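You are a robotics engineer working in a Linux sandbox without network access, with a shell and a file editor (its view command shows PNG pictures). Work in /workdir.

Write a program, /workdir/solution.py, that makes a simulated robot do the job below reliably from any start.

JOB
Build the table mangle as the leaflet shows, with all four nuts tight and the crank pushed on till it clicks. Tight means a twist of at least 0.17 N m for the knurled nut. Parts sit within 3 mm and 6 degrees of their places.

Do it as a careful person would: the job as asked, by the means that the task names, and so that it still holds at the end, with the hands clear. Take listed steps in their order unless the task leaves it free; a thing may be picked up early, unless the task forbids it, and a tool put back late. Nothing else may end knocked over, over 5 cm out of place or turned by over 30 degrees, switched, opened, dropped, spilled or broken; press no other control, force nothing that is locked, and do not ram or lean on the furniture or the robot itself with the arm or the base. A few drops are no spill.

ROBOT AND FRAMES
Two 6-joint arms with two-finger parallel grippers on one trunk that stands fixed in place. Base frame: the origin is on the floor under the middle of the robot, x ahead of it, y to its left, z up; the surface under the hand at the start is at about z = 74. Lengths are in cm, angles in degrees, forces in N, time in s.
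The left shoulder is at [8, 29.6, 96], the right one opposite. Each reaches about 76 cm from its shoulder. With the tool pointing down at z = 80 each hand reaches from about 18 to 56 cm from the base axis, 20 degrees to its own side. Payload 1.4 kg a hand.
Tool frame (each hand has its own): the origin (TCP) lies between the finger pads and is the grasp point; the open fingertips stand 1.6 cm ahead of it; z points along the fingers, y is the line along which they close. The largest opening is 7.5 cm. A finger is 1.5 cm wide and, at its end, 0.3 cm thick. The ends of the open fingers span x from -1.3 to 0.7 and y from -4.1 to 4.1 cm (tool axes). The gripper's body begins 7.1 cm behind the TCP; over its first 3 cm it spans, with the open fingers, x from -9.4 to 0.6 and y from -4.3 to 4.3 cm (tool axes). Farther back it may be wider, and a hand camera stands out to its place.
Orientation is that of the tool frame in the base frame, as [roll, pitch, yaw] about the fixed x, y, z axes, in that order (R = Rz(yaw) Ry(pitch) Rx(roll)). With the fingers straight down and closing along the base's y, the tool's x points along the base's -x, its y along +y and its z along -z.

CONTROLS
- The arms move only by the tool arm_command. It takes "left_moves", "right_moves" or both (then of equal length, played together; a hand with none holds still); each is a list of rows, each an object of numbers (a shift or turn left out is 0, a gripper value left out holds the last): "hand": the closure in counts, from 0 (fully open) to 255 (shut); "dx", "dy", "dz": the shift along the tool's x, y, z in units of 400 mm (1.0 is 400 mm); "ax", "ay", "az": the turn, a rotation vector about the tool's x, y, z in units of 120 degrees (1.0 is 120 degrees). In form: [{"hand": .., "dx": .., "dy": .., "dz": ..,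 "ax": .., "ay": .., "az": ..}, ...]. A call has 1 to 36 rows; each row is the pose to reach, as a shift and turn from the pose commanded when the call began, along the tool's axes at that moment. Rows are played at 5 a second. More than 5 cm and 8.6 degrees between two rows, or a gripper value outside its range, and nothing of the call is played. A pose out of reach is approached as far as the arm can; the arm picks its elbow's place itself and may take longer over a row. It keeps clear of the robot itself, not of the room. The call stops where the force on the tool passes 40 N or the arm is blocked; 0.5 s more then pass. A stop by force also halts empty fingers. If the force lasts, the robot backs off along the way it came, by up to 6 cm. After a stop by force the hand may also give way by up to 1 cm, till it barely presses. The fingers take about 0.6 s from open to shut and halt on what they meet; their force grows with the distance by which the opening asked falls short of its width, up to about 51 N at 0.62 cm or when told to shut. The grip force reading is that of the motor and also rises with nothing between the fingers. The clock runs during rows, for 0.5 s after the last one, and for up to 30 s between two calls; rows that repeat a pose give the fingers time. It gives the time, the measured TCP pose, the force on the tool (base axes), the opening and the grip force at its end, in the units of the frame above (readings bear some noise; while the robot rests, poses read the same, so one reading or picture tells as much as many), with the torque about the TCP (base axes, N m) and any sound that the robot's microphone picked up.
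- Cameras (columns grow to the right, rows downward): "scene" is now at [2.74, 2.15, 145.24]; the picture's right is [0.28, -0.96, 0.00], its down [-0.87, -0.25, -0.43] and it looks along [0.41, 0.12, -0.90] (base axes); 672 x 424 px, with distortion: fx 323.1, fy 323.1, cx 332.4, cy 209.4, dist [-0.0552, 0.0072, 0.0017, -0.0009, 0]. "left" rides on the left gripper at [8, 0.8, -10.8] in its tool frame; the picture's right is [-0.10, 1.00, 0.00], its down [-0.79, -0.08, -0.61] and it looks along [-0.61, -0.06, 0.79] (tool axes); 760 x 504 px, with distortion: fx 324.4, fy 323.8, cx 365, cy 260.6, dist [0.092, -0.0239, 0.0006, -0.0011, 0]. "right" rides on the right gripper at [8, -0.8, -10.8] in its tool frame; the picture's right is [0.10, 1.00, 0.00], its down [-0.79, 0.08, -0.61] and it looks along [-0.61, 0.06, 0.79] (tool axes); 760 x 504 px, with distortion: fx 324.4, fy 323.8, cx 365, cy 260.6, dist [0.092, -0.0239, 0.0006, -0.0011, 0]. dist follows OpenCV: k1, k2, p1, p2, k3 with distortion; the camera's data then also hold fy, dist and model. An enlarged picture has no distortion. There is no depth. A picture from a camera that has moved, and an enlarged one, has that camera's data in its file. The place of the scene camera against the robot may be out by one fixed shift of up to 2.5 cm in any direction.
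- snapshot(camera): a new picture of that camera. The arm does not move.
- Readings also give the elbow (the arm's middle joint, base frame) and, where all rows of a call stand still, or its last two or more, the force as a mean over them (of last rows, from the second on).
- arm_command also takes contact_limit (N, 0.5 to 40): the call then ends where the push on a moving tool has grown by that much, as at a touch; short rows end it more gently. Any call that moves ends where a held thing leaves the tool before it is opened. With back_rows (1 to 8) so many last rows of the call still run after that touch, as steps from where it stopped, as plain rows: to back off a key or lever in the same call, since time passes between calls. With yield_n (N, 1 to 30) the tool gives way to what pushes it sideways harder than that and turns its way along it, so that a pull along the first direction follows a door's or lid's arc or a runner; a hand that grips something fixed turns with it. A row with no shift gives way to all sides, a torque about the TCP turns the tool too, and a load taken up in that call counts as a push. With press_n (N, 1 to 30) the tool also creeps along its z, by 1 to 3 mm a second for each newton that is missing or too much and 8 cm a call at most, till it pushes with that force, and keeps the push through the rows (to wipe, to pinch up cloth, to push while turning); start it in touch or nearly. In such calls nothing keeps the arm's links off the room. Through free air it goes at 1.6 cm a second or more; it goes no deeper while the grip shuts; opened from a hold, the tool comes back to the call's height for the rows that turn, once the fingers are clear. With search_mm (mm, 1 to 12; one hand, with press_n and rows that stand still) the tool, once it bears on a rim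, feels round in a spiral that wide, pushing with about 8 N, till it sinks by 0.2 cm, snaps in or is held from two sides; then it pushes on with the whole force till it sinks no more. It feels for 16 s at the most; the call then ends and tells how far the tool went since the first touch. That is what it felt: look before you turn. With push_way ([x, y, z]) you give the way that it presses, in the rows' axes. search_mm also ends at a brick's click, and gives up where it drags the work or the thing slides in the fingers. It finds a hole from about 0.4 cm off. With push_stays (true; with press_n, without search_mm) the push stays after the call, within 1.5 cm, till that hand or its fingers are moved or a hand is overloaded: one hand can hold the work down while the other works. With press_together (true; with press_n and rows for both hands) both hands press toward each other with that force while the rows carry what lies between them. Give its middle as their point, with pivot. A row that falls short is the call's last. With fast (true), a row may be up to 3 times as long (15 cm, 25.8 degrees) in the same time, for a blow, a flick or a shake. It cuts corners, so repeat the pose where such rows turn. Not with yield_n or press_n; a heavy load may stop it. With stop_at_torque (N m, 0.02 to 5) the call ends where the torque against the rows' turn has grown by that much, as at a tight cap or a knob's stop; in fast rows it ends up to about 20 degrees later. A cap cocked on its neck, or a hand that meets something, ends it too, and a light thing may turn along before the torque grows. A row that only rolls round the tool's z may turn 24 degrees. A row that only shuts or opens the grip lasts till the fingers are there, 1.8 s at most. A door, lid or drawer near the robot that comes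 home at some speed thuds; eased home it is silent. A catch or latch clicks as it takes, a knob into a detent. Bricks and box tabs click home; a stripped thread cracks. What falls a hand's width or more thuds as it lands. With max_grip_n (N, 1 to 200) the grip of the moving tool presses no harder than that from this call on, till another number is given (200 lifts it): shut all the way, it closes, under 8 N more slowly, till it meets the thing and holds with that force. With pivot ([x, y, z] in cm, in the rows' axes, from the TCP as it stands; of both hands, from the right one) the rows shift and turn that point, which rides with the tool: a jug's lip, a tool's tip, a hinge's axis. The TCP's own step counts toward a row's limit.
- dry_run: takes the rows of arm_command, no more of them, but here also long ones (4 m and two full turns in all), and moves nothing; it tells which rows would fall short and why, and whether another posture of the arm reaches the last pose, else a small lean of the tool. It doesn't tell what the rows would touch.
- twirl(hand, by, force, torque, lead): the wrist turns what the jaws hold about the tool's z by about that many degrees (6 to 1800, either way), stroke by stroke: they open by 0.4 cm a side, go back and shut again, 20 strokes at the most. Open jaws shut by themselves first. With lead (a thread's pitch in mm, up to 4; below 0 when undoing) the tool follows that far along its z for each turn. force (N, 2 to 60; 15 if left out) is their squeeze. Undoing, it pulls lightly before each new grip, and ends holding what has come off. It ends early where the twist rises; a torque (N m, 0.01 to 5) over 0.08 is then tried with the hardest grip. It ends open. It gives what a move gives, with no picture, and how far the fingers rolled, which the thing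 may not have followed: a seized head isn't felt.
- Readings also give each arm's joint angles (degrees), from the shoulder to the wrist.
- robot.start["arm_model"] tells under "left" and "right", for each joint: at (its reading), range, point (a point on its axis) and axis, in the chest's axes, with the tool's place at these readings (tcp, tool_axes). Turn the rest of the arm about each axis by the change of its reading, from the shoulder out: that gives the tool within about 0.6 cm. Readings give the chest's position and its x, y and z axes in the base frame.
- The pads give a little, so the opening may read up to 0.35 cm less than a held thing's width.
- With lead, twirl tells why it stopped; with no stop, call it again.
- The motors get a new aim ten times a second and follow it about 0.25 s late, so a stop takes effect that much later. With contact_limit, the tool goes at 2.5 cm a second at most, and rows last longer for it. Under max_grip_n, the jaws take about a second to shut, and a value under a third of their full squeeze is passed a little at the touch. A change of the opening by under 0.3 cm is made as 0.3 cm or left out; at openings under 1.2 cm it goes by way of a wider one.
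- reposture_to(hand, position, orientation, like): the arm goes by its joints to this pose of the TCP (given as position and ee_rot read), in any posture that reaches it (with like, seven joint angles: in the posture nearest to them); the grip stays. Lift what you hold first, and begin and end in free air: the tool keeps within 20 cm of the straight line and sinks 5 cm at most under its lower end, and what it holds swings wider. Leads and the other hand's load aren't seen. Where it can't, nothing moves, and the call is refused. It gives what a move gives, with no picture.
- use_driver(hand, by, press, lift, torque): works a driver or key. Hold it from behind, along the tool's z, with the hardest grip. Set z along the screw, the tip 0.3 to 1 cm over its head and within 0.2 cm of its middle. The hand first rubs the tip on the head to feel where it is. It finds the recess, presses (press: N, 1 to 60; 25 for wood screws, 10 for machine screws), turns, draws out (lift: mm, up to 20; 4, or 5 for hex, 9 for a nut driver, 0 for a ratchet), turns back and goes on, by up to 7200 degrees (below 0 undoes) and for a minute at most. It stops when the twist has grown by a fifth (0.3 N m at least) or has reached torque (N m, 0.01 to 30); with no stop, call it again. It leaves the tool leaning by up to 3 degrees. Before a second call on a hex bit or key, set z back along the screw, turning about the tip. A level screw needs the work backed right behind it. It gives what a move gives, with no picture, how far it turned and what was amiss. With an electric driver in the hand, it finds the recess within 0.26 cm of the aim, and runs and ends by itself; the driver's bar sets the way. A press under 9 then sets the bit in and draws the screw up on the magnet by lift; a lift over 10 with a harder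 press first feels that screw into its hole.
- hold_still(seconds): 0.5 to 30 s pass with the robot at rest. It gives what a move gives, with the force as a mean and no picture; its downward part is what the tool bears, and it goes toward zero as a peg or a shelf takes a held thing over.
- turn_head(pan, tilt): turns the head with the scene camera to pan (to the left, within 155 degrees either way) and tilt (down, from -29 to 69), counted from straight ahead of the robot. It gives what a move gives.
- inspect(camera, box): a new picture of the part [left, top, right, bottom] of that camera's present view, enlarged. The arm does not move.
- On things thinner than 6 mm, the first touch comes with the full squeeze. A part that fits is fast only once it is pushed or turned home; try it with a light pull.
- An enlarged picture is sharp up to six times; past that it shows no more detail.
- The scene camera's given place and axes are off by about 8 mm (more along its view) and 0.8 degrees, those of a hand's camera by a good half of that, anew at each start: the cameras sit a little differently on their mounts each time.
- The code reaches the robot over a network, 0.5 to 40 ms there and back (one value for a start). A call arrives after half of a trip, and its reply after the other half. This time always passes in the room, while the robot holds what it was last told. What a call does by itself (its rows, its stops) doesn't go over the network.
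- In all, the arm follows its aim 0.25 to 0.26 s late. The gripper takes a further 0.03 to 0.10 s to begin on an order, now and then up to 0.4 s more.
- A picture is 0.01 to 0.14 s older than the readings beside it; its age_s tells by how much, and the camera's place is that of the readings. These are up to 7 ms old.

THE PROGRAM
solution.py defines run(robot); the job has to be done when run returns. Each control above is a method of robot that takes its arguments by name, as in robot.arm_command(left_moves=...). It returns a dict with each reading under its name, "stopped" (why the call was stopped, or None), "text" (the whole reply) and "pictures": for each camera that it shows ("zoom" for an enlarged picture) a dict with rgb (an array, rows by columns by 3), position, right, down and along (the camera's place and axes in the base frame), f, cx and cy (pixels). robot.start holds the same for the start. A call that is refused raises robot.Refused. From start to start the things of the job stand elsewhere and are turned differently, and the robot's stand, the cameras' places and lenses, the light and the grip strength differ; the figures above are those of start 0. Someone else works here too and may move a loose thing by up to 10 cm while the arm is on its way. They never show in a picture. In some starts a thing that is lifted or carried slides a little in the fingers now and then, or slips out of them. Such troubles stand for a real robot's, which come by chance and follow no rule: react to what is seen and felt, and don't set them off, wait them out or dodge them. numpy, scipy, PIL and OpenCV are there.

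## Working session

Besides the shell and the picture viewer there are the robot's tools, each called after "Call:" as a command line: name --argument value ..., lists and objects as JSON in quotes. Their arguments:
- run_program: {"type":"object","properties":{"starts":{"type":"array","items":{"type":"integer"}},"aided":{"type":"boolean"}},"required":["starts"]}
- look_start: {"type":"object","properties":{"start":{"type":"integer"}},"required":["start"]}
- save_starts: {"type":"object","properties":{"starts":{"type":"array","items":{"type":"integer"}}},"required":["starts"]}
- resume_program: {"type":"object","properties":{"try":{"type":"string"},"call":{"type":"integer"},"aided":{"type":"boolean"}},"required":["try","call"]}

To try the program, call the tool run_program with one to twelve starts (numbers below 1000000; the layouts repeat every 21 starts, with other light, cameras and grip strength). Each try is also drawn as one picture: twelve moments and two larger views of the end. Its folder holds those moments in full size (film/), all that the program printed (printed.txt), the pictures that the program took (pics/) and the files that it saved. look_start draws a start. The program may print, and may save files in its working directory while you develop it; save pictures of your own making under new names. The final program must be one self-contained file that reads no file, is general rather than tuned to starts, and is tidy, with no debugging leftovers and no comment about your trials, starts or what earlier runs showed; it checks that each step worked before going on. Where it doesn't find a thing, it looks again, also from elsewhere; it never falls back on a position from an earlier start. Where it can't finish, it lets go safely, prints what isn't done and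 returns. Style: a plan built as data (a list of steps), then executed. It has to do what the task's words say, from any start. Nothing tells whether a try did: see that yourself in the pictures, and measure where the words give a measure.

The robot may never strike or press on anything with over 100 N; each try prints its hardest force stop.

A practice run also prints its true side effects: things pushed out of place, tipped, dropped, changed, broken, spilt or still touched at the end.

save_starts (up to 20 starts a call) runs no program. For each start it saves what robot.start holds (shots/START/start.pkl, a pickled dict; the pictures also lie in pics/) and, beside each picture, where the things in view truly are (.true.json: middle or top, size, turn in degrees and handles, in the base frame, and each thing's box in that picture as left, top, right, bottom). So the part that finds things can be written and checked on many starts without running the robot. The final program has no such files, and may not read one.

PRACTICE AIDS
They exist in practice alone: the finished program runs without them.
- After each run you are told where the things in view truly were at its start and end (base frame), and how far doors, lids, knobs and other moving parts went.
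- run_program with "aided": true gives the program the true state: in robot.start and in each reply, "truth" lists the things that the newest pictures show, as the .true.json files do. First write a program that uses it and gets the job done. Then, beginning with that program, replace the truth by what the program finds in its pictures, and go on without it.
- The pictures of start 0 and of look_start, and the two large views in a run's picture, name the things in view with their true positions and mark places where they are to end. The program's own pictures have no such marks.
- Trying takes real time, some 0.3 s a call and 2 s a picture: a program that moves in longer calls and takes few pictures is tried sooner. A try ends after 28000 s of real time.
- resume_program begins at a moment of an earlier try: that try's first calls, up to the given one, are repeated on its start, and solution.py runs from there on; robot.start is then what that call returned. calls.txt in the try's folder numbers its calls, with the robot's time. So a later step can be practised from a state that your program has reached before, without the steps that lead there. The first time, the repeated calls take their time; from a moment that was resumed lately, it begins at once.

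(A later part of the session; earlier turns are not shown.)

View /workdir/pics/m.png

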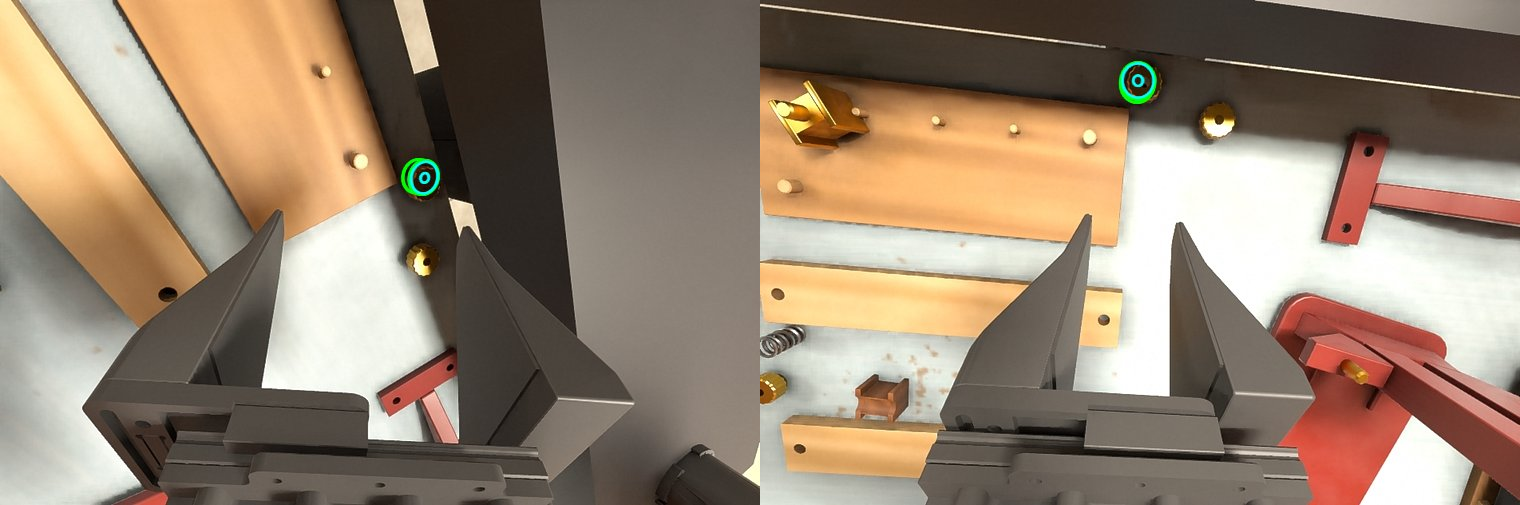

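```bash
cd /workdir/dev; wc -l geo.py kin.py parts.py space.py arm.py see.py find.py look.py shop.py move.py job.py devtools.py; cat shop.py job.py
```

```text
   428 geo.py
   106 kin.py
   176 parts.py
   109 space.py
   325 arm.py
   269 see.py
   121 find.py
   219 look.py
   293 shop.py
   301 move.py
   275 job.py
   116 devtools.py
  2738 total
from look import *

# ---------------------------------------------------------------- taking and putting

UP = np.array([0., 0, 1])
REGRIP_COST, TIPPED_COST, SHUNNED_COST = 6., 1.5, 4.
LIFTING = np.array([shift(z=height) for height in (0, 1.5, 3.5, 6)])


def lean_of(T):
    """How far tools lean forward about their closing line."""
    return np.degrees(np.arctan2(-T[..., 2, 0], -T[..., 2, 2]))


def off_table(T):
    """Tools turned back into the leans that keep the hand off the table."""
    excess = lean_of(T) - np.clip(lean_of(T), -30, 50)
    out = np.array(T)
    out[..., :3, :3] = T[..., :3, :3] @ spin(1, np.radians(excess))
    return out, np.abs(excess)


def over(T, height):
    """The tool's pose above a grip, in the plane of the pads."""
    return shift(*unit(UP - T[2, 1] * T[:3, 1]) * height) @ T


class Station:
    """A pose of a part, and what each turn and grip costs each arm there; infinite where it cannot be used."""

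    def __init__(self, kind, T, arms, relief, motions=LIFTING, spare=None, loose=True, cost=0.):
        self.kind, self.T, self.arms, self.relief = kind, T, arms, relief
        self.openings = np.minimum(FULL_OPENING, kind.widths + (spare or kind.spare))
        tools = T @ kind.turns[:, None] @ kind.grips
        tools, self.tipped = off_table(tools) if loose else (tools, np.zeros(tools.shape[:2]))
        roll, lean = np.abs(tools[..., 2, 1]), np.abs(lean_of(tools))
        self.usable = (self.tipped < (20 if kind.small else 3)) & (roll < 0.55) & (lean < 51)
        self.paths = motions[:, None] @ tools[self.usable]
        self.paths[..., 2, 3] += self.tipped[self.usable] / 50
        base = (cost + kind.costs / 2 + (lean / 25) ** 2 + 8 * roll + TIPPED_COST * (self.tipped > 3))[self.usable]
        self.costs, self.checked = np.full((len(arms),) + roll.shape, np.inf), [False] * len(arms)
        for costs, arm in zip(self.costs, arms):
            room = arm.joints(self.paths[[0, *range(3, len(motions))]])[1].min(0, initial=99)
            shunned = sum(np.linalg.norm((self.paths[0] - U)[:, :3] * (7, 7, 7, 1), axis=(1, 2)) < 4 for U in arm.shunned)
            costs[self.usable] = np.where(room > 2.5, base + 0.25 * np.maximum(0, 12 - room) + SHUNNED_COST * shunned, np.inf)

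    def check(self, k):
        """Rules out the grips with which an arm would touch something."""
        arm, costs = self.arms[k], self.costs[k][self.usable]
        openings = np.broadcast_to(self.openings, self.usable.shape)[self.usable]
        for opening in np.unique(openings):
            index = np.nonzero(np.isfinite(costs) & (openings == opening))[0]
            q = arm.joints(self.paths[:, index])[0]
            for margin, cost in ((0., np.inf), (0.15, 0.5), (0.4, 0.3)):
                costs[index[~arm.free(q, self.relief, opening, margin, shy=False).all(0)]] += cost
        self.costs[k][self.usable], self.checked[k] = costs, True

    def taking(self):
        return np.where(self.tipped > 3, np.inf, self.costs)


def cheapest(stations, extra=0.):
    """The station, and the numbers of the arm, the turn and the grip, that cost least."""
    while True:
        station = min(stations, key=lambda s: (s.costs + extra).min())
        k, turn, g = np.unravel_index(np.argmin(station.costs + extra), station.costs.shape)
        if not np.isfinite((station.costs + extra)[k, turn, g]):
            raise NoGrip(f'no pose of the hand suits the {station.kind.name}')
        if station.checked[k]:
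            return station, k, turn, g
        station.check(k)


def cheapest_legs(start, stops, goals):
    """Carries (arm's number, grip, from, to) from the start to one of the goals, by way of at most three stops."""
    while True:
        layers, totals = [[start]], []
        lying, back = np.zeros(1), []
        for _ in range(4 if stops else 1):
            held = lying[:, None, None] + np.array([s.taking().min(1) for s in layers[-1]])
            done = held.min(0) + np.array([s.costs.min(1) for s in goals])
            totals.append((done.min(), len(layers), np.unravel_index(np.argmin(done), done.shape)))
            back.append(held.argmin(0))
            if stops:
                put = (held.min(0) + np.array([s.costs.min(1) for s in stops])).reshape(len(stops), -1)
                lying = put.min(1) + REGRIP_COST
                back.append(np.array(np.unravel_index(put.argmin(1), held.shape[1:])).T)
                layers.append(stops)
        total, count, (index, k, g) = min(totals, key=lambda t: t[0])
        if not np.isfinite(total):
            return None, total
        legs, end = [], goals[index]
        for n in reversed(range(count)):
            index = back[2 * n][k, g]
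            legs.insert(0, (k, g, layers[n][index], end))
            if n:
                end, (k, g) = stops[index], back[2 * n - 1][index]
        unchecked = [(s, k) for k, _, *ends in legs for s in ends if not s.checked[k]]
        if not unchecked:
            return legs, total
        unchecked[0][0].check(unchecked[0][1])


class Shop(Lookout):
    """Takes things up and puts them down."""

    def pictured(self, arm, thing, spare):
        return arm.look(apply(thing.T, thing.shape.corners), spare)

    def refine(self, thing, views, spread):
        """Brings the pose of a thing that lies still up to date."""
        steps = np.arange(-2, 3) * spread / 2
        hold = stiffness((spread, spread, 0.2), (1.2, 1.2, 8 * spread + 1), pose(thing.T[:3, :3].T, thing.shape.centre))
        starts = [shift(a, b) @ thing.T for a in steps for b in steps] if spread > 0.3 else [thing.T]
        score, T, _ = best_fit(views, thing.shape, starts, hold, max(0.1, spread / 3), self.cover(thing), 4, 0.04)
        trace('refine', thing.kind.name, score, T[:3, 3] - thing.T[:3, 3], gap(T, thing.T)[1], view=views[0], items=[(thing.shape, T)])  #DEV
        thing.T = at_height(views[0], thing.shape, T, thing.centre[2]) if thing.kind is SPRING else T
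        return score

    def lose(self, thing, arm):
        """Strikes a thing off the map and looks for it from where an arm stands."""
        self.things.remove(thing)
        self.seen &= np.linalg.norm((self.grid - thing.centre)[..., :2], axis=-1) > 14 + thing.shape.radius
        self.last_place = thing.centre
        if thing.kind.small:
            arm.open(FULL_OPENING)
            self.take_in(self.scan(arm.look(), self.ground(thing.centre), arm.tint, detail=13),
                         lambda point: self.scan(arm.look(point[None], 3.5), point, arm.tint), 35)

    def confirm(self, arm, thing):
        """Looks closely at a loose thing. Raises Trouble if it does not lie as the map had it."""
        kind, before = thing.kind, thing.T
        view = self.pictured(arm, thing, 2.5)
        scan = self.scan(view, thing.centre, arm.tint, thing, detail=28 if kind.small else 18)
        if kind.small:
            found = self.identify(scan, kind.paint, thing.centre, 1., 4)
            trace('confirm', kind.name, *([found.kind.name, found.score, likeness(kind, found.T, before)] if found else []))  #DEV
            if found and found.score > 0.25:
                thing.score = found.score
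                moved = shift(*found.centre - thing.centre) @ before
                if kind is WOOD and (found.T[:3, 2] @ moved[:3, 2] < -0.5):
                    found.T = found.T @ TURNED_OVER
                if found.kind is not kind or likeness(kind, found.T, moved) > 0.9:
                    self.things[self.things.index(thing)] = found
                    raise Trouble(f'the {kind.name} lies otherwise than it seemed')
                thing.T = min(found.T @ kind.turns, key=lambda T: gap(T, moved)[1]) if len(kind.turns) < 3 else moved
                self.refine(thing, [view], 0.2)
                if kind is WOOD and seat_misread(view, thing.T):
                    thing.T = thing.T @ TURNED_OVER
                    raise Trouble(f'the seat of the {kind.name} is on its other face')
                return
        else:
            self.refine(thing, [view], 1.)
            thing.score = scan.agreement(kind, thing.T, 0.07)[0]
            trace('confirm', kind.name, thing.score)  #DEV
            if thing.score > 0.25:
                if likeness(kind, thing.T, before) > 2.5:
                    raise Trouble(f'the {kind.name} has been moved')
                return
        self.lose(thing, arm)
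        raise Trouble(f'the {kind.name} is no longer where it was')

    def check_grip(self, arm):
        """Raises Trouble if the held thing has left the fingers."""
        if arm['width'] < arm.width - 0.6:
            thing, arm.held = arm.held, None
            thing.T = arm.T @ arm.in_hand
            self.lose(thing, arm)
            raise Trouble(f'the {thing.kind.name} has slipped out of the fingers')

    def take(self, arm, thing, grip, width):
        """Grips a thing after looking at it again, and lifts it."""
        kind = thing.kind
        self.go(arm, over(thing.T @ grip, 6), width + kind.spare)
        self.confirm(arm, thing)
        arm.reach(over(thing.T @ grip, 2.2))
        before = thing.T
        if self.refine(thing, [self.pictured(arm, thing, 0.8)], 0.15) < 0.3:
            thing.T = before
            arm.move(over(arm.aim, 4))
            self.lose(thing, arm)
            raise Trouble(f'the {kind.name} has been moved')
        if not arm.feel(thing.T @ grip) or gap(arm.T, thing.T @ grip)[0] > 0.6:
            arm.shunned.append(thing.T @ grip)
            arm.commanded = arm.measured
            arm.move(over(arm.aim, 6))
            raise Trouble(f'the fingers met something on their way round the {kind.name}')
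        arm.close(kind.force)
        trace('gripped', kind.name, arm['width'], arm['finger_force'], untwist(inv(thing.T @ grip) @ arm.T) * UNITS)  #DEV
        if abs(arm['width'] + 0.1 - width) > 0.4:
            arm.open(width + kind.spare)
            arm.move(over(arm.aim, 6))
            raise Trouble(f'the fingers did not close on the {kind.name}')
        slip = untwist(inv(arm.T) @ thing.T @ grip) * (1, 0, 1, 0, 1, 0)
        arm.held, arm.grip, arm.width, arm.in_hand = thing, grip, arm['width'], twist(slip) @ inv(grip)
        arm.move(over(arm.aim, 4), 1.)
        self.check_grip(arm)

    def hold_of(self, arm, slide, swing):
        """What is known of a held thing's pose: the pads fix it but for a slide and a swing between them."""
        return stiffness((slide, 0.04, slide), (0.6, swing, 0.6), inv(arm.in_hand))

    def see_held(self, arm, views, slide):
        """Measures how a thing lies in the fingers. Returns whether it was made out."""
        thing, T = arm.held, views[0].tool
        steps = np.arange(-1, 2) if slide > 0.2 else [0]
        swings = np.arange(-2, 3) * 6 * slide if slide > (0.6 if thing.kind is SPRING else 0.2) else [0]
        starts = [T @ shift(a * slide, 0, b * slide) @ turn_y(c) @ arm.in_hand for a in steps for b in steps for c in swings]
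        hold = self.hold_of(arm, slide, 0.3 if thing.kind is SPRING else 20 * slide)
        score, U, _ = best_fit(views, thing.shape, starts, hold, max(0.06, slide / 3), self.cover(thing), 5, 0.035)
        trace('held', thing.kind.name, score, untwist(inv(T) @ U @ arm.grip) * UNITS, view=views[-1], items=[(thing.shape, U), (self.frame.shape, self.frame.T)])  #DEV
        if score < (0.45 if slide < 0.2 else 0.38 if slide < 1 else 0.25):
            return False
        if thing.kind is SPRING:
            U = at_height(views[0], thing.shape, U, apply(T @ arm.in_hand, thing.shape.centre)[2])
        thing.T, arm.in_hand = U, inv(T) @ U
        return True

    def put(self, arm, T):
        """Sets the held thing down at a pose on the table."""
        thing = arm.held
        for height in (4, 0):
            goal = off_table(T @ inv(arm.in_hand))[0]
            goal = raised(goal, height + TABLE + 0.03 - apply(goal @ arm.in_hand, thing.shape.corners)[:, 2].min())
            if height:
                self.go(arm, goal)
                self.check_grip(arm)
                thing.T = arm.T @ arm.in_hand
                views = [self.pictured(arm, thing, 2.)]
                any(self.see_held(arm, views, slide) for slide in (0.4, 1.2))
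        arm.feel(goal)
        thing.T, arm.held = T, None
        arm.open(arm.width + thing.kind.spare)
        arm.move(over(arm.aim, 6))

    def put_down(self, arm):
        """Sets the held thing down on the nearest bare spot that suits the grip."""
        thing, relief = arm.held, self.relief()
        thing.T = arm.T @ arm.in_hand
        others = np.full((2, 1, len(thing.kind.grips)), np.inf)
        others[self.arms.index(arm), :, np.argmin(np.abs(thing.kind.grips - arm.grip).sum((1, 2)))] = 0
        stop, _, turn, _ = cheapest([Station(thing.kind, T, self.arms, relief, cost=c) for c, T in self.free_poses(thing)], others)
        self.put(arm, stop.T @ thing.kind.turns[turn])

    def free_poses(self, thing, keep_off=(), count=420):
        """Poses in which a thing could be set down on bare table within reach, each with a cost."""
        kind, relief = thing.kind, Relief([(t.shape, t.T) for t in self.things if t is not thing] + list(keep_off))
        spots = self.grid[inset(self.outline, self.grid) > 3][::2]
        left, right = (np.interp(np.linalg.norm((spots - foot(side))[:, :2], axis=-1), (19, 25, 45, 56), (0, 1, 1, 0))
                       for side in SIDES)
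        spots, ease = spots[left + right > 0], (left + right + 6 * left * right)[left + right > 0]
        lying = [turn_z(yaw) @ rest for rest in kind.stands for yaw in kind.yaws(rest, 30)]
        poses = []
        for R in lying:
            points = spots[:, None] + apply(R, kind.skin[::1 + len(kind.skin) // 90]) * (1, 1, 0)
            room = sum((relief.under(points, margin) < TABLE + 0.05).all(1) for margin in (1.4, 3., 5.))
            weight = ease * room ** 2 * (inset(self.outline, points).min(1) > 1.5)
            for k in np.argsort(self.rng.exponential(size=len(spots)) / (weight + 1e-9))[:min(60, count // len(lying))]:
                if weight[k]:
                    poses.append((0.4 * (3 - room[k]) + np.linalg.norm(spots[k] - thing.centre) / 80, shift(*spots[k]) @ R))
        return poses

    def legs_for(self, things, goals):
        """The thing that is best got to one of some stations, and its carries."""
        starts = [Station(t.kind, t.T, self.arms, self.relief(t)) for t in things]
        ways = [cheapest_legs(start, [], goals) for start in starts]
        for k, (thing, start) in enumerate(zip(things, starts)):
            if min(cost for _, cost in ways) > REGRIP_COST + 1 and np.isfinite(start.taking()).any():
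                stops = [Station(thing.kind, T, self.arms, start.relief, cost=c) for c, T in self.free_poses(thing)]
< truncated lines 284-309 >
...s

# ---------------------------------------------------------------- the plan

class Step:
    """Something to do with a part: its place in the frame, the way that it comes from, and how far out along it it enters.

    A part is let go at one of its release lengths, with the fingers opened by spare, in any of its free turns."""

    def __init__(self, action, kind, place, entry, way=UP, releases=(0.,), spare=1., push=0., turns=(np.eye(4),)):
        self.action, self.kind, self.place, self.entry, self.way = action, kind, place, entry, np.array(way, float)
        self.releases, self.spare, self.push, self.turns = releases, spare, push, turns


ENDS = (CHEEK, -CHEEK)
STUDS = [(x, y) for x in ENDS for y in (STUD, -STUD)]
DRIVE_AXIS, TOP_AXIS, NUT_SEAT, THREAD = 8.2, 13.15, 20.12, 0.6
PLAN = [Step('fit', PAN, shift(z=BASE_TOP), 0.5, push=16.),
        *[Step('fit', WOOD, shift(x, 0, SLOT_FLOOR), 10.65, releases=(7., 7.7, 8.4, 9.1)) for x in ENDS],
        Step('fit', DRIVE_ROLLER, shift(z=DRIVE_AXIS), 8.85),
        Step('fit', TOP_ROLLER, shift(z=TOP_AXIS), 3.9),
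        *[Step('fit', BRASS, shift(x, 0, 13.5), 2.75, releases=(0.8, 1.4)) for x in ENDS],
        *[Step('fit', SPRING, shift(x, 0, 16.5), 1.2, spare=0.8) for x in ENDS],
        Step('fit', RAIL, shift(z=SPACER_TOP), 2.1),
        *[step for x, y in STUDS for step in (Step('fit', NUT, shift(x, y, NUT_SEAT + THREAD), 0.7, releases=(0.1,)),
                                              Step('tighten', NUT, shift(x, y, NUT_SEAT), THREAD, spare=1.1))],
        *[Step('fit', BOARD, shift(0, y, BRACKET_TOP), 1.5, releases=(0., 0.7), spare=0.7) for y in (BOARD_PEG, -BOARD_PEG)],
        Step('fit', CRANK, shift(15.1, 0, DRIVE_AXIS), 2.1, way=(1, 0, 0), turns=ABOUT_X)]
HOVER, BRINK, PECK = 1.2, 0.35, 0.14
PECKS = [[(0, 0)], [(0, 0), (-1, 0), (1, 0)], [(0, -1), (0, 1), (-2, 0), (2, 0)], [(-1, -1), (1, 1), (-1, 1), (1, -1)],
         [(-3, 0), (3, 0), (0, -2), (0, 2)]]
PITCH, LEAST_STROKE, LONGEST_STROKE = 0.1, 60., 112.5
RUNNING_GRIP, SEATING_TWIST, TIGHT_TWIST, LEAST_TWIST = 25., 0.18, 0.36, 0.28
RUBBING = np.array([(0, 0, -0.6), (0.3, 0, -0.6), (-0.3, 0, -0.6), (0, 0.3, -0.6), (0, -0.3, -0.6), (0, 0, -1)])


# ---------------------------------------------------------------- fitting the parts

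class Fitter(Mover):
    """Fits parts into the frame."""

    def side_view(self, points):
        """A picture from the scene camera, with the camera's pose fitted to the frame."""
        frame = self.frame
        view = self.scene_view(np.vstack([points, apply(frame.T, frame.shape.corners)]), 1.5)
        starts = [frame.T @ shift(a, b) for a in (-0.7, 0, 0.7) for b in (-0.7, 0, 0.7)]
        score, T, _ = best_fit([view], frame.shape, starts, stiffness(0.8, 1.), 0.3, self.cover(frame), 3, 0.05)
        trace('side', score, untwist(inv(frame.T) @ T) * UNITS)  #DEV
        view.T = frame.T @ inv(T) @ view.T
        return [view] if score > 0.3 else []

    def gauge(self, arm, spread):
        """Measures the frame and the held part in the same pictures."""
        thing = arm.held
        thing.T = arm.T @ arm.in_hand
        views = [self.pictured(arm, thing, 2.5)]
        if thing.kind.small and spread > 0.2:
            views.insert(0, arm.look())
        if self.see_frame(views, spread) < 0.25:
            raise Trouble('the frame is not where it was')
        if not thing.kind.small:
            views += self.side_view(apply(thing.T, thing.shape.corners))
        if not any(self.see_held(arm, views, slide) for slide in (spread, 0.5, 1.2) if slide >= spread):
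            raise Trouble(f'the {thing.kind.name} is not to be made out in the fingers')

    def on_way(self, arm, step, place, length):
        """The pose of the tool with its part some length out from its place."""
        return self.frame.T @ shift(*step.way * length) @ place @ inv(arm.in_hand)

    def length_out(self, arm, step, place):
        return step.way @ (inv(self.frame.T) @ arm.T @ arm.in_hand - place)[:3, 3]

    def align(self, arm, step, place):
        """Brings the held part to the brink of its way in, till the pictures ask for no more change."""
        spread, length = 0.5, step.entry + HOVER
        for _ in range(5):
            before = self.on_way(arm, step, place, length)
            self.gauge(arm, spread)
            distance, angle = gap(before @ arm.in_hand, self.on_way(arm, step, place, length) @ arm.in_hand)
            change = distance + math.radians(angle) * step.kind.shape.radius
            trace('align', step.kind.name, change, untwist(inv(self.frame.T @ place) @ arm.held.T) * UNITS, 'sag', arm.sag * UNITS)  #DEV
            if change > 0.6:
                arm.reach(self.on_way(arm, step, place, length), 0.5)
            settled = spread < 0.2 and change < 0.15
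            spread, length = 0.12, step.entry + BRINK
            if settled:
                break
            arm.reach(self.on_way(arm, step, place, length), 0.3)

    def lower(self, arm, step, place, release):
        """Takes the held part along its way to where it is let go. Returns whether it got there."""
        length, end = step.entry + BRINK, release - 0.12
        while length > end:
            length = max(end, length - (0.9 if length > step.entry - 1 or length < 2 else 2.))
            arm.feel(self.on_way(arm, step, place, length), 0.2 if length > step.entry - 1 else 0.4, 22.)
            trace('lower', length, untwist(inv(self.frame.T @ place) @ arm.T @ arm.in_hand) * UNITS, np.array(arm['wrist_force']))  #DEV
            if self.length_out(arm, step, place) > max(length + 0.25, release + min(0.5, (step.entry - release) / 2)):
                return False
        return True

    def insert(self, arm, step, place, release):
        """Puts the held part in; where it catches, draws it back and tries a little to one side."""
        self.go(arm, self.on_way(arm, step, place, step.entry + HOVER))
        for pecks in PECKS:
            self.check_grip(arm)
            self.align(arm, step, place)
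            sideways = unit(np.cross(step.way, (arm.held.centre - (arm.T @ arm.mount)[:3, 3]) @ self.frame.T[:3, :3]))
            for a, b in pecks:
                aim = shift(*PECK * (a * np.cross(sideways, step.way) + b * sideways)) @ place
                if a or b:
                    arm.reach(self.on_way(arm, step, aim, step.entry + BRINK), 0.3)
                if self.lower(arm, step, aim, release):
                    return
                arm.reach(self.on_way(arm, step, aim, step.entry + HOVER), 0.6)
        raise Trouble(f'the {step.kind.name} does not go in')

    def see_fitted(self, arm, thing, step):
        """Measures where a part has come to sit. Returns its distance and angle from its place."""
        place = thing.place
        views = [arm.look()] + ([self.pictured(arm, thing, 2.)] if thing.kind.small else [])
        self.see_frame(views, 0.3)
        views += self.side_view(apply(thing.T, thing.shape.corners))
        starts = [self.frame.T @ shift(*step.way * length) @ place for length in np.arange(0, step.entry + 0.5, 0.3)]
        score, T, _ = best_fit(views, thing.shape, starts, stiffness(0.2, 2.), 0.1, self.cover(thing), 4, 0.04)
        trace('fitted', thing.kind.name, score, untwist(inv(self.frame.T @ place) @ T) * UNITS, view=views[-1], items=[(thing.shape, T)])  #DEV
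        return gap(self.frame.T @ place, T)

    def stations(self, step, relief):
        """The poses at which the part of a step may be let go, each with its release length."""
        stations, F = {}, self.frame.T
        for k, release in enumerate(step.releases):
            motions = [shift(*step.way * length) for length in np.linspace(0, step.entry + HOVER - release, 4)]
            if step.action == 'tighten':
                motions += [shift(z=length) @ step.place @ turn_z(-angle) @ inv(step.place)
                            for length in (0, step.entry) for angle in np.linspace(0, LEAST_STROKE, 3)]
            for turn in step.turns:
                T = F @ shift(*step.way * release) @ step.place @ turn
                stations[Station(step.kind, T, self.arms, relief, F @ motions @ inv(F), step.spare, False, k)] = release
        return stations

    def find(self, kind):
        """The loose things of some kind; what is missing is looked for first."""
        for search in (self.survey, lambda: self.sweep([kind], self.last_place)):
            if self.missing([kind]):
                search()
        loose = [t for t in self.of_kind(kind) if t.place is None]
        if not loose:
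            self.seen[:] = False
            raise Trouble(f'no {kind.name} is to be seen')
        return loose

    def leave(self, arm, step, place):
        thing = arm.held
        if step.push:
            T = self.on_way(arm, step, place, 0)
            arm.push(T, *step.push * RUBBING @ self.frame.T[:3, :3].T)
            trace('pushed', untwist(inv(self.frame.T @ place) @ arm.T @ arm.in_hand) * UNITS, np.array(arm['wrist_force']))  #DEV
            arm.push(T, 0 * UP)
        arm.open(arm.width + step.spare)
        arm.held, thing.place, thing.T = None, place, self.frame.T @ place
        arm.move(shift(*self.frame.T[:3, :3] @ UP * 3) @ arm.aim, 1.)
        self.see_fitted(arm, thing, step)

    def fit(self, step):
        things = self.find(step.kind)
        stations = self.stations(step, self.relief(*things))
        arm, station, T = self.fetch(things, list(stations))
        release = stations[station]
        place = shift(*-step.way * release) @ inv(self.frame.T) @ T
        self.insert(arm, step, place, release)
        self.leave(arm, step, place)

    def fitted(self, step):
        return min((t for t in self.of_kind(step.kind) if t.place is not None), key=lambda t: gap(t.place, step.place)[0])

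    def stroke_angles(self, arm, step, place, relief):
        """The angles about its stud through which a nut can be turned in one stroke."""
        angles = np.arange(-LONGEST_STROKE, LONGEST_STROKE + 1, 7.5)
        q, room = arm.joints(np.array([[self.on_way(arm, step, place @ turn_z(-a), length) for a in angles] for length in (0, step.entry)]))
        ok = ((room > 4) & arm.free(q, relief, arm.width + step.spare, shy=False)).all(0)
        ok |= (angles >= 0) & (angles <= LEAST_STROKE)
        stretch = np.cumsum(~ok)
        angles = angles[ok & (stretch == stretch[len(angles) // 2])]
        return angles[np.abs(angles - np.median(angles) - 1) <= LONGEST_STROKE / 2 + 3.7]

    def see_nut(self, arm, nut, step, length):
        """Measures how far a nut on its stud stands over its seat."""
        views = [self.pictured(arm, nut, 3.5)]
        self.see_frame(views, 0.25)
        starts = [self.frame.T @ shift(z=length + dz) @ step.place for dz in np.arange(-0.6, 0.61, 0.2)]
        score, T, _ = best_fit(views, nut.shape, starts, stiffness((0.005, 0.005, 0.3), 0.2), 0.07, self.cover(nut), 3, 0.035)
        length = (inv(self.frame.T @ step.place) @ T)[2, 3]
        trace('nut', score, length, view=views[0], items=[(nut.shape, T)])  #DEV
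        if score < 0.4:
            raise Trouble('the nut is not to be made out on its stud')
        nut.place = shift(z=max(length, 0)) @ step.place
        self.set_frame(self.frame.T)
        return length

    def try_twist(self, arm, poses):
        """Turns a nut by small steps with the hardest grip till it resists as a tight one. Returns the greatest twist."""
        arm.close(200)
        twists = []
        for T in between(poses[0], poses[4], 1., 2.5):
            arm.move([T] * 2)
            twists.append(arm['torque'][2])
            if twists[-1] > TIGHT_TWIST or len(twists) > 3 and max(twists) < SEATING_TWIST:
                break
        trace('twists', np.array(twists))  #DEV
        return np.mean(sorted(twists)[-2:])

    def tighten(self, step):
        """Runs a nut down its stud stroke by stroke, and turns it tight."""
        nut = self.fitted(step)
        relief = self.relief(nut)
        station, k, turn, g = cheapest(list(self.stations(step, relief)))
        arm, place = self.arms[k], step.place @ NUT.turns[turn]
        arm.in_hand, arm.width = inv(NUT.grips[g]), NUT.widths[g]
        angles, length, opening = self.stroke_angles(arm, step, place, relief), step.entry, arm.width + step.spare
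        self.go(arm, self.on_way(arm, step, place, step.entry + HOVER + 0.6), opening)
        length = self.see_nut(arm, nut, step, length)
        arm.reach(self.on_way(arm, step, place, length))
        arm.sweep_through([self.on_way(arm, step, place @ turn_z(-a), length) for a in angles[angles <= 0][::-1]])
        seated, advance = False, PITCH * np.ptp(angles) / 360
        for count in range(int(2 * THREAD / advance)):
            if count % 5 == 0 or seated:
                length = self.see_nut(arm, nut, step, length)
            poses = [self.on_way(arm, step, place @ turn_z(-a), max(0, length) - 0.04) for a in angles]
            if gap(arm.aim, poses[0])[0] > 0.08:
                arm.move(poses[0])
            if (seated or length < -0.12) and self.try_twist(arm, poses) > LEAST_TWIST and length < 0.22:
                arm.move(arm.T)
                arm.open(opening)
                arm.move(raised(arm.aim, 3), 1.)
                return
            now = int(np.argmin([gap(T, arm.aim)[1] for T in poses]))
            seated = arm.sweep_through(poses[now:], 255, max_grip_n=RUNNING_GRIP, stop_at_torque=SEATING_TWIST)
            trace('stroke', length, untwist(inv(poses[-1]) @ arm.T) * UNITS, np.array(arm['wrist_force']), arm['torque'][2], arm['width'])  #DEV
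            now = int(np.argmin([gap(T, arm.aim)[1] for T in poses]))
            arm.sweep_through(poses[now::-1], closure_for(opening))
            length -= advance
        raise Trouble('the nut does not come tight')

    def recover(self):
        """Gets the hands clear and empty after a trouble."""
        for arm in self.arms:
            if arm.held:
                with suppress(Trouble):
                    self.check_grip(arm)
            arm.back_off(self.relief())
            if arm.held:
                self.put_down(arm)

    def persist(self, action, *arguments, tries=10):
        """Does something, and begins it again after each trouble."""
        for attempt in range(tries):
            try:
                if attempt:
                    self.recover()
                return action(*arguments)
            except Trouble as trouble:
                trace('TROUBLE', trouble)  #DEV
                if attempt == tries - 1:
                    raise

    def prepare(self):
        """Maps the table, and learns the errors of the arms and their cameras."""
        self.persist(self.map_table, tries=3)
        for arm, count in zip(self.arms, (9, 7)):
            arm.find_mount()
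            self.persist(self.calibrate, arm, count, tries=3)
            self.persist(self.park, arm)
        self.persist(self.survey)
        self.persist(self.sweep, PARTS)
```

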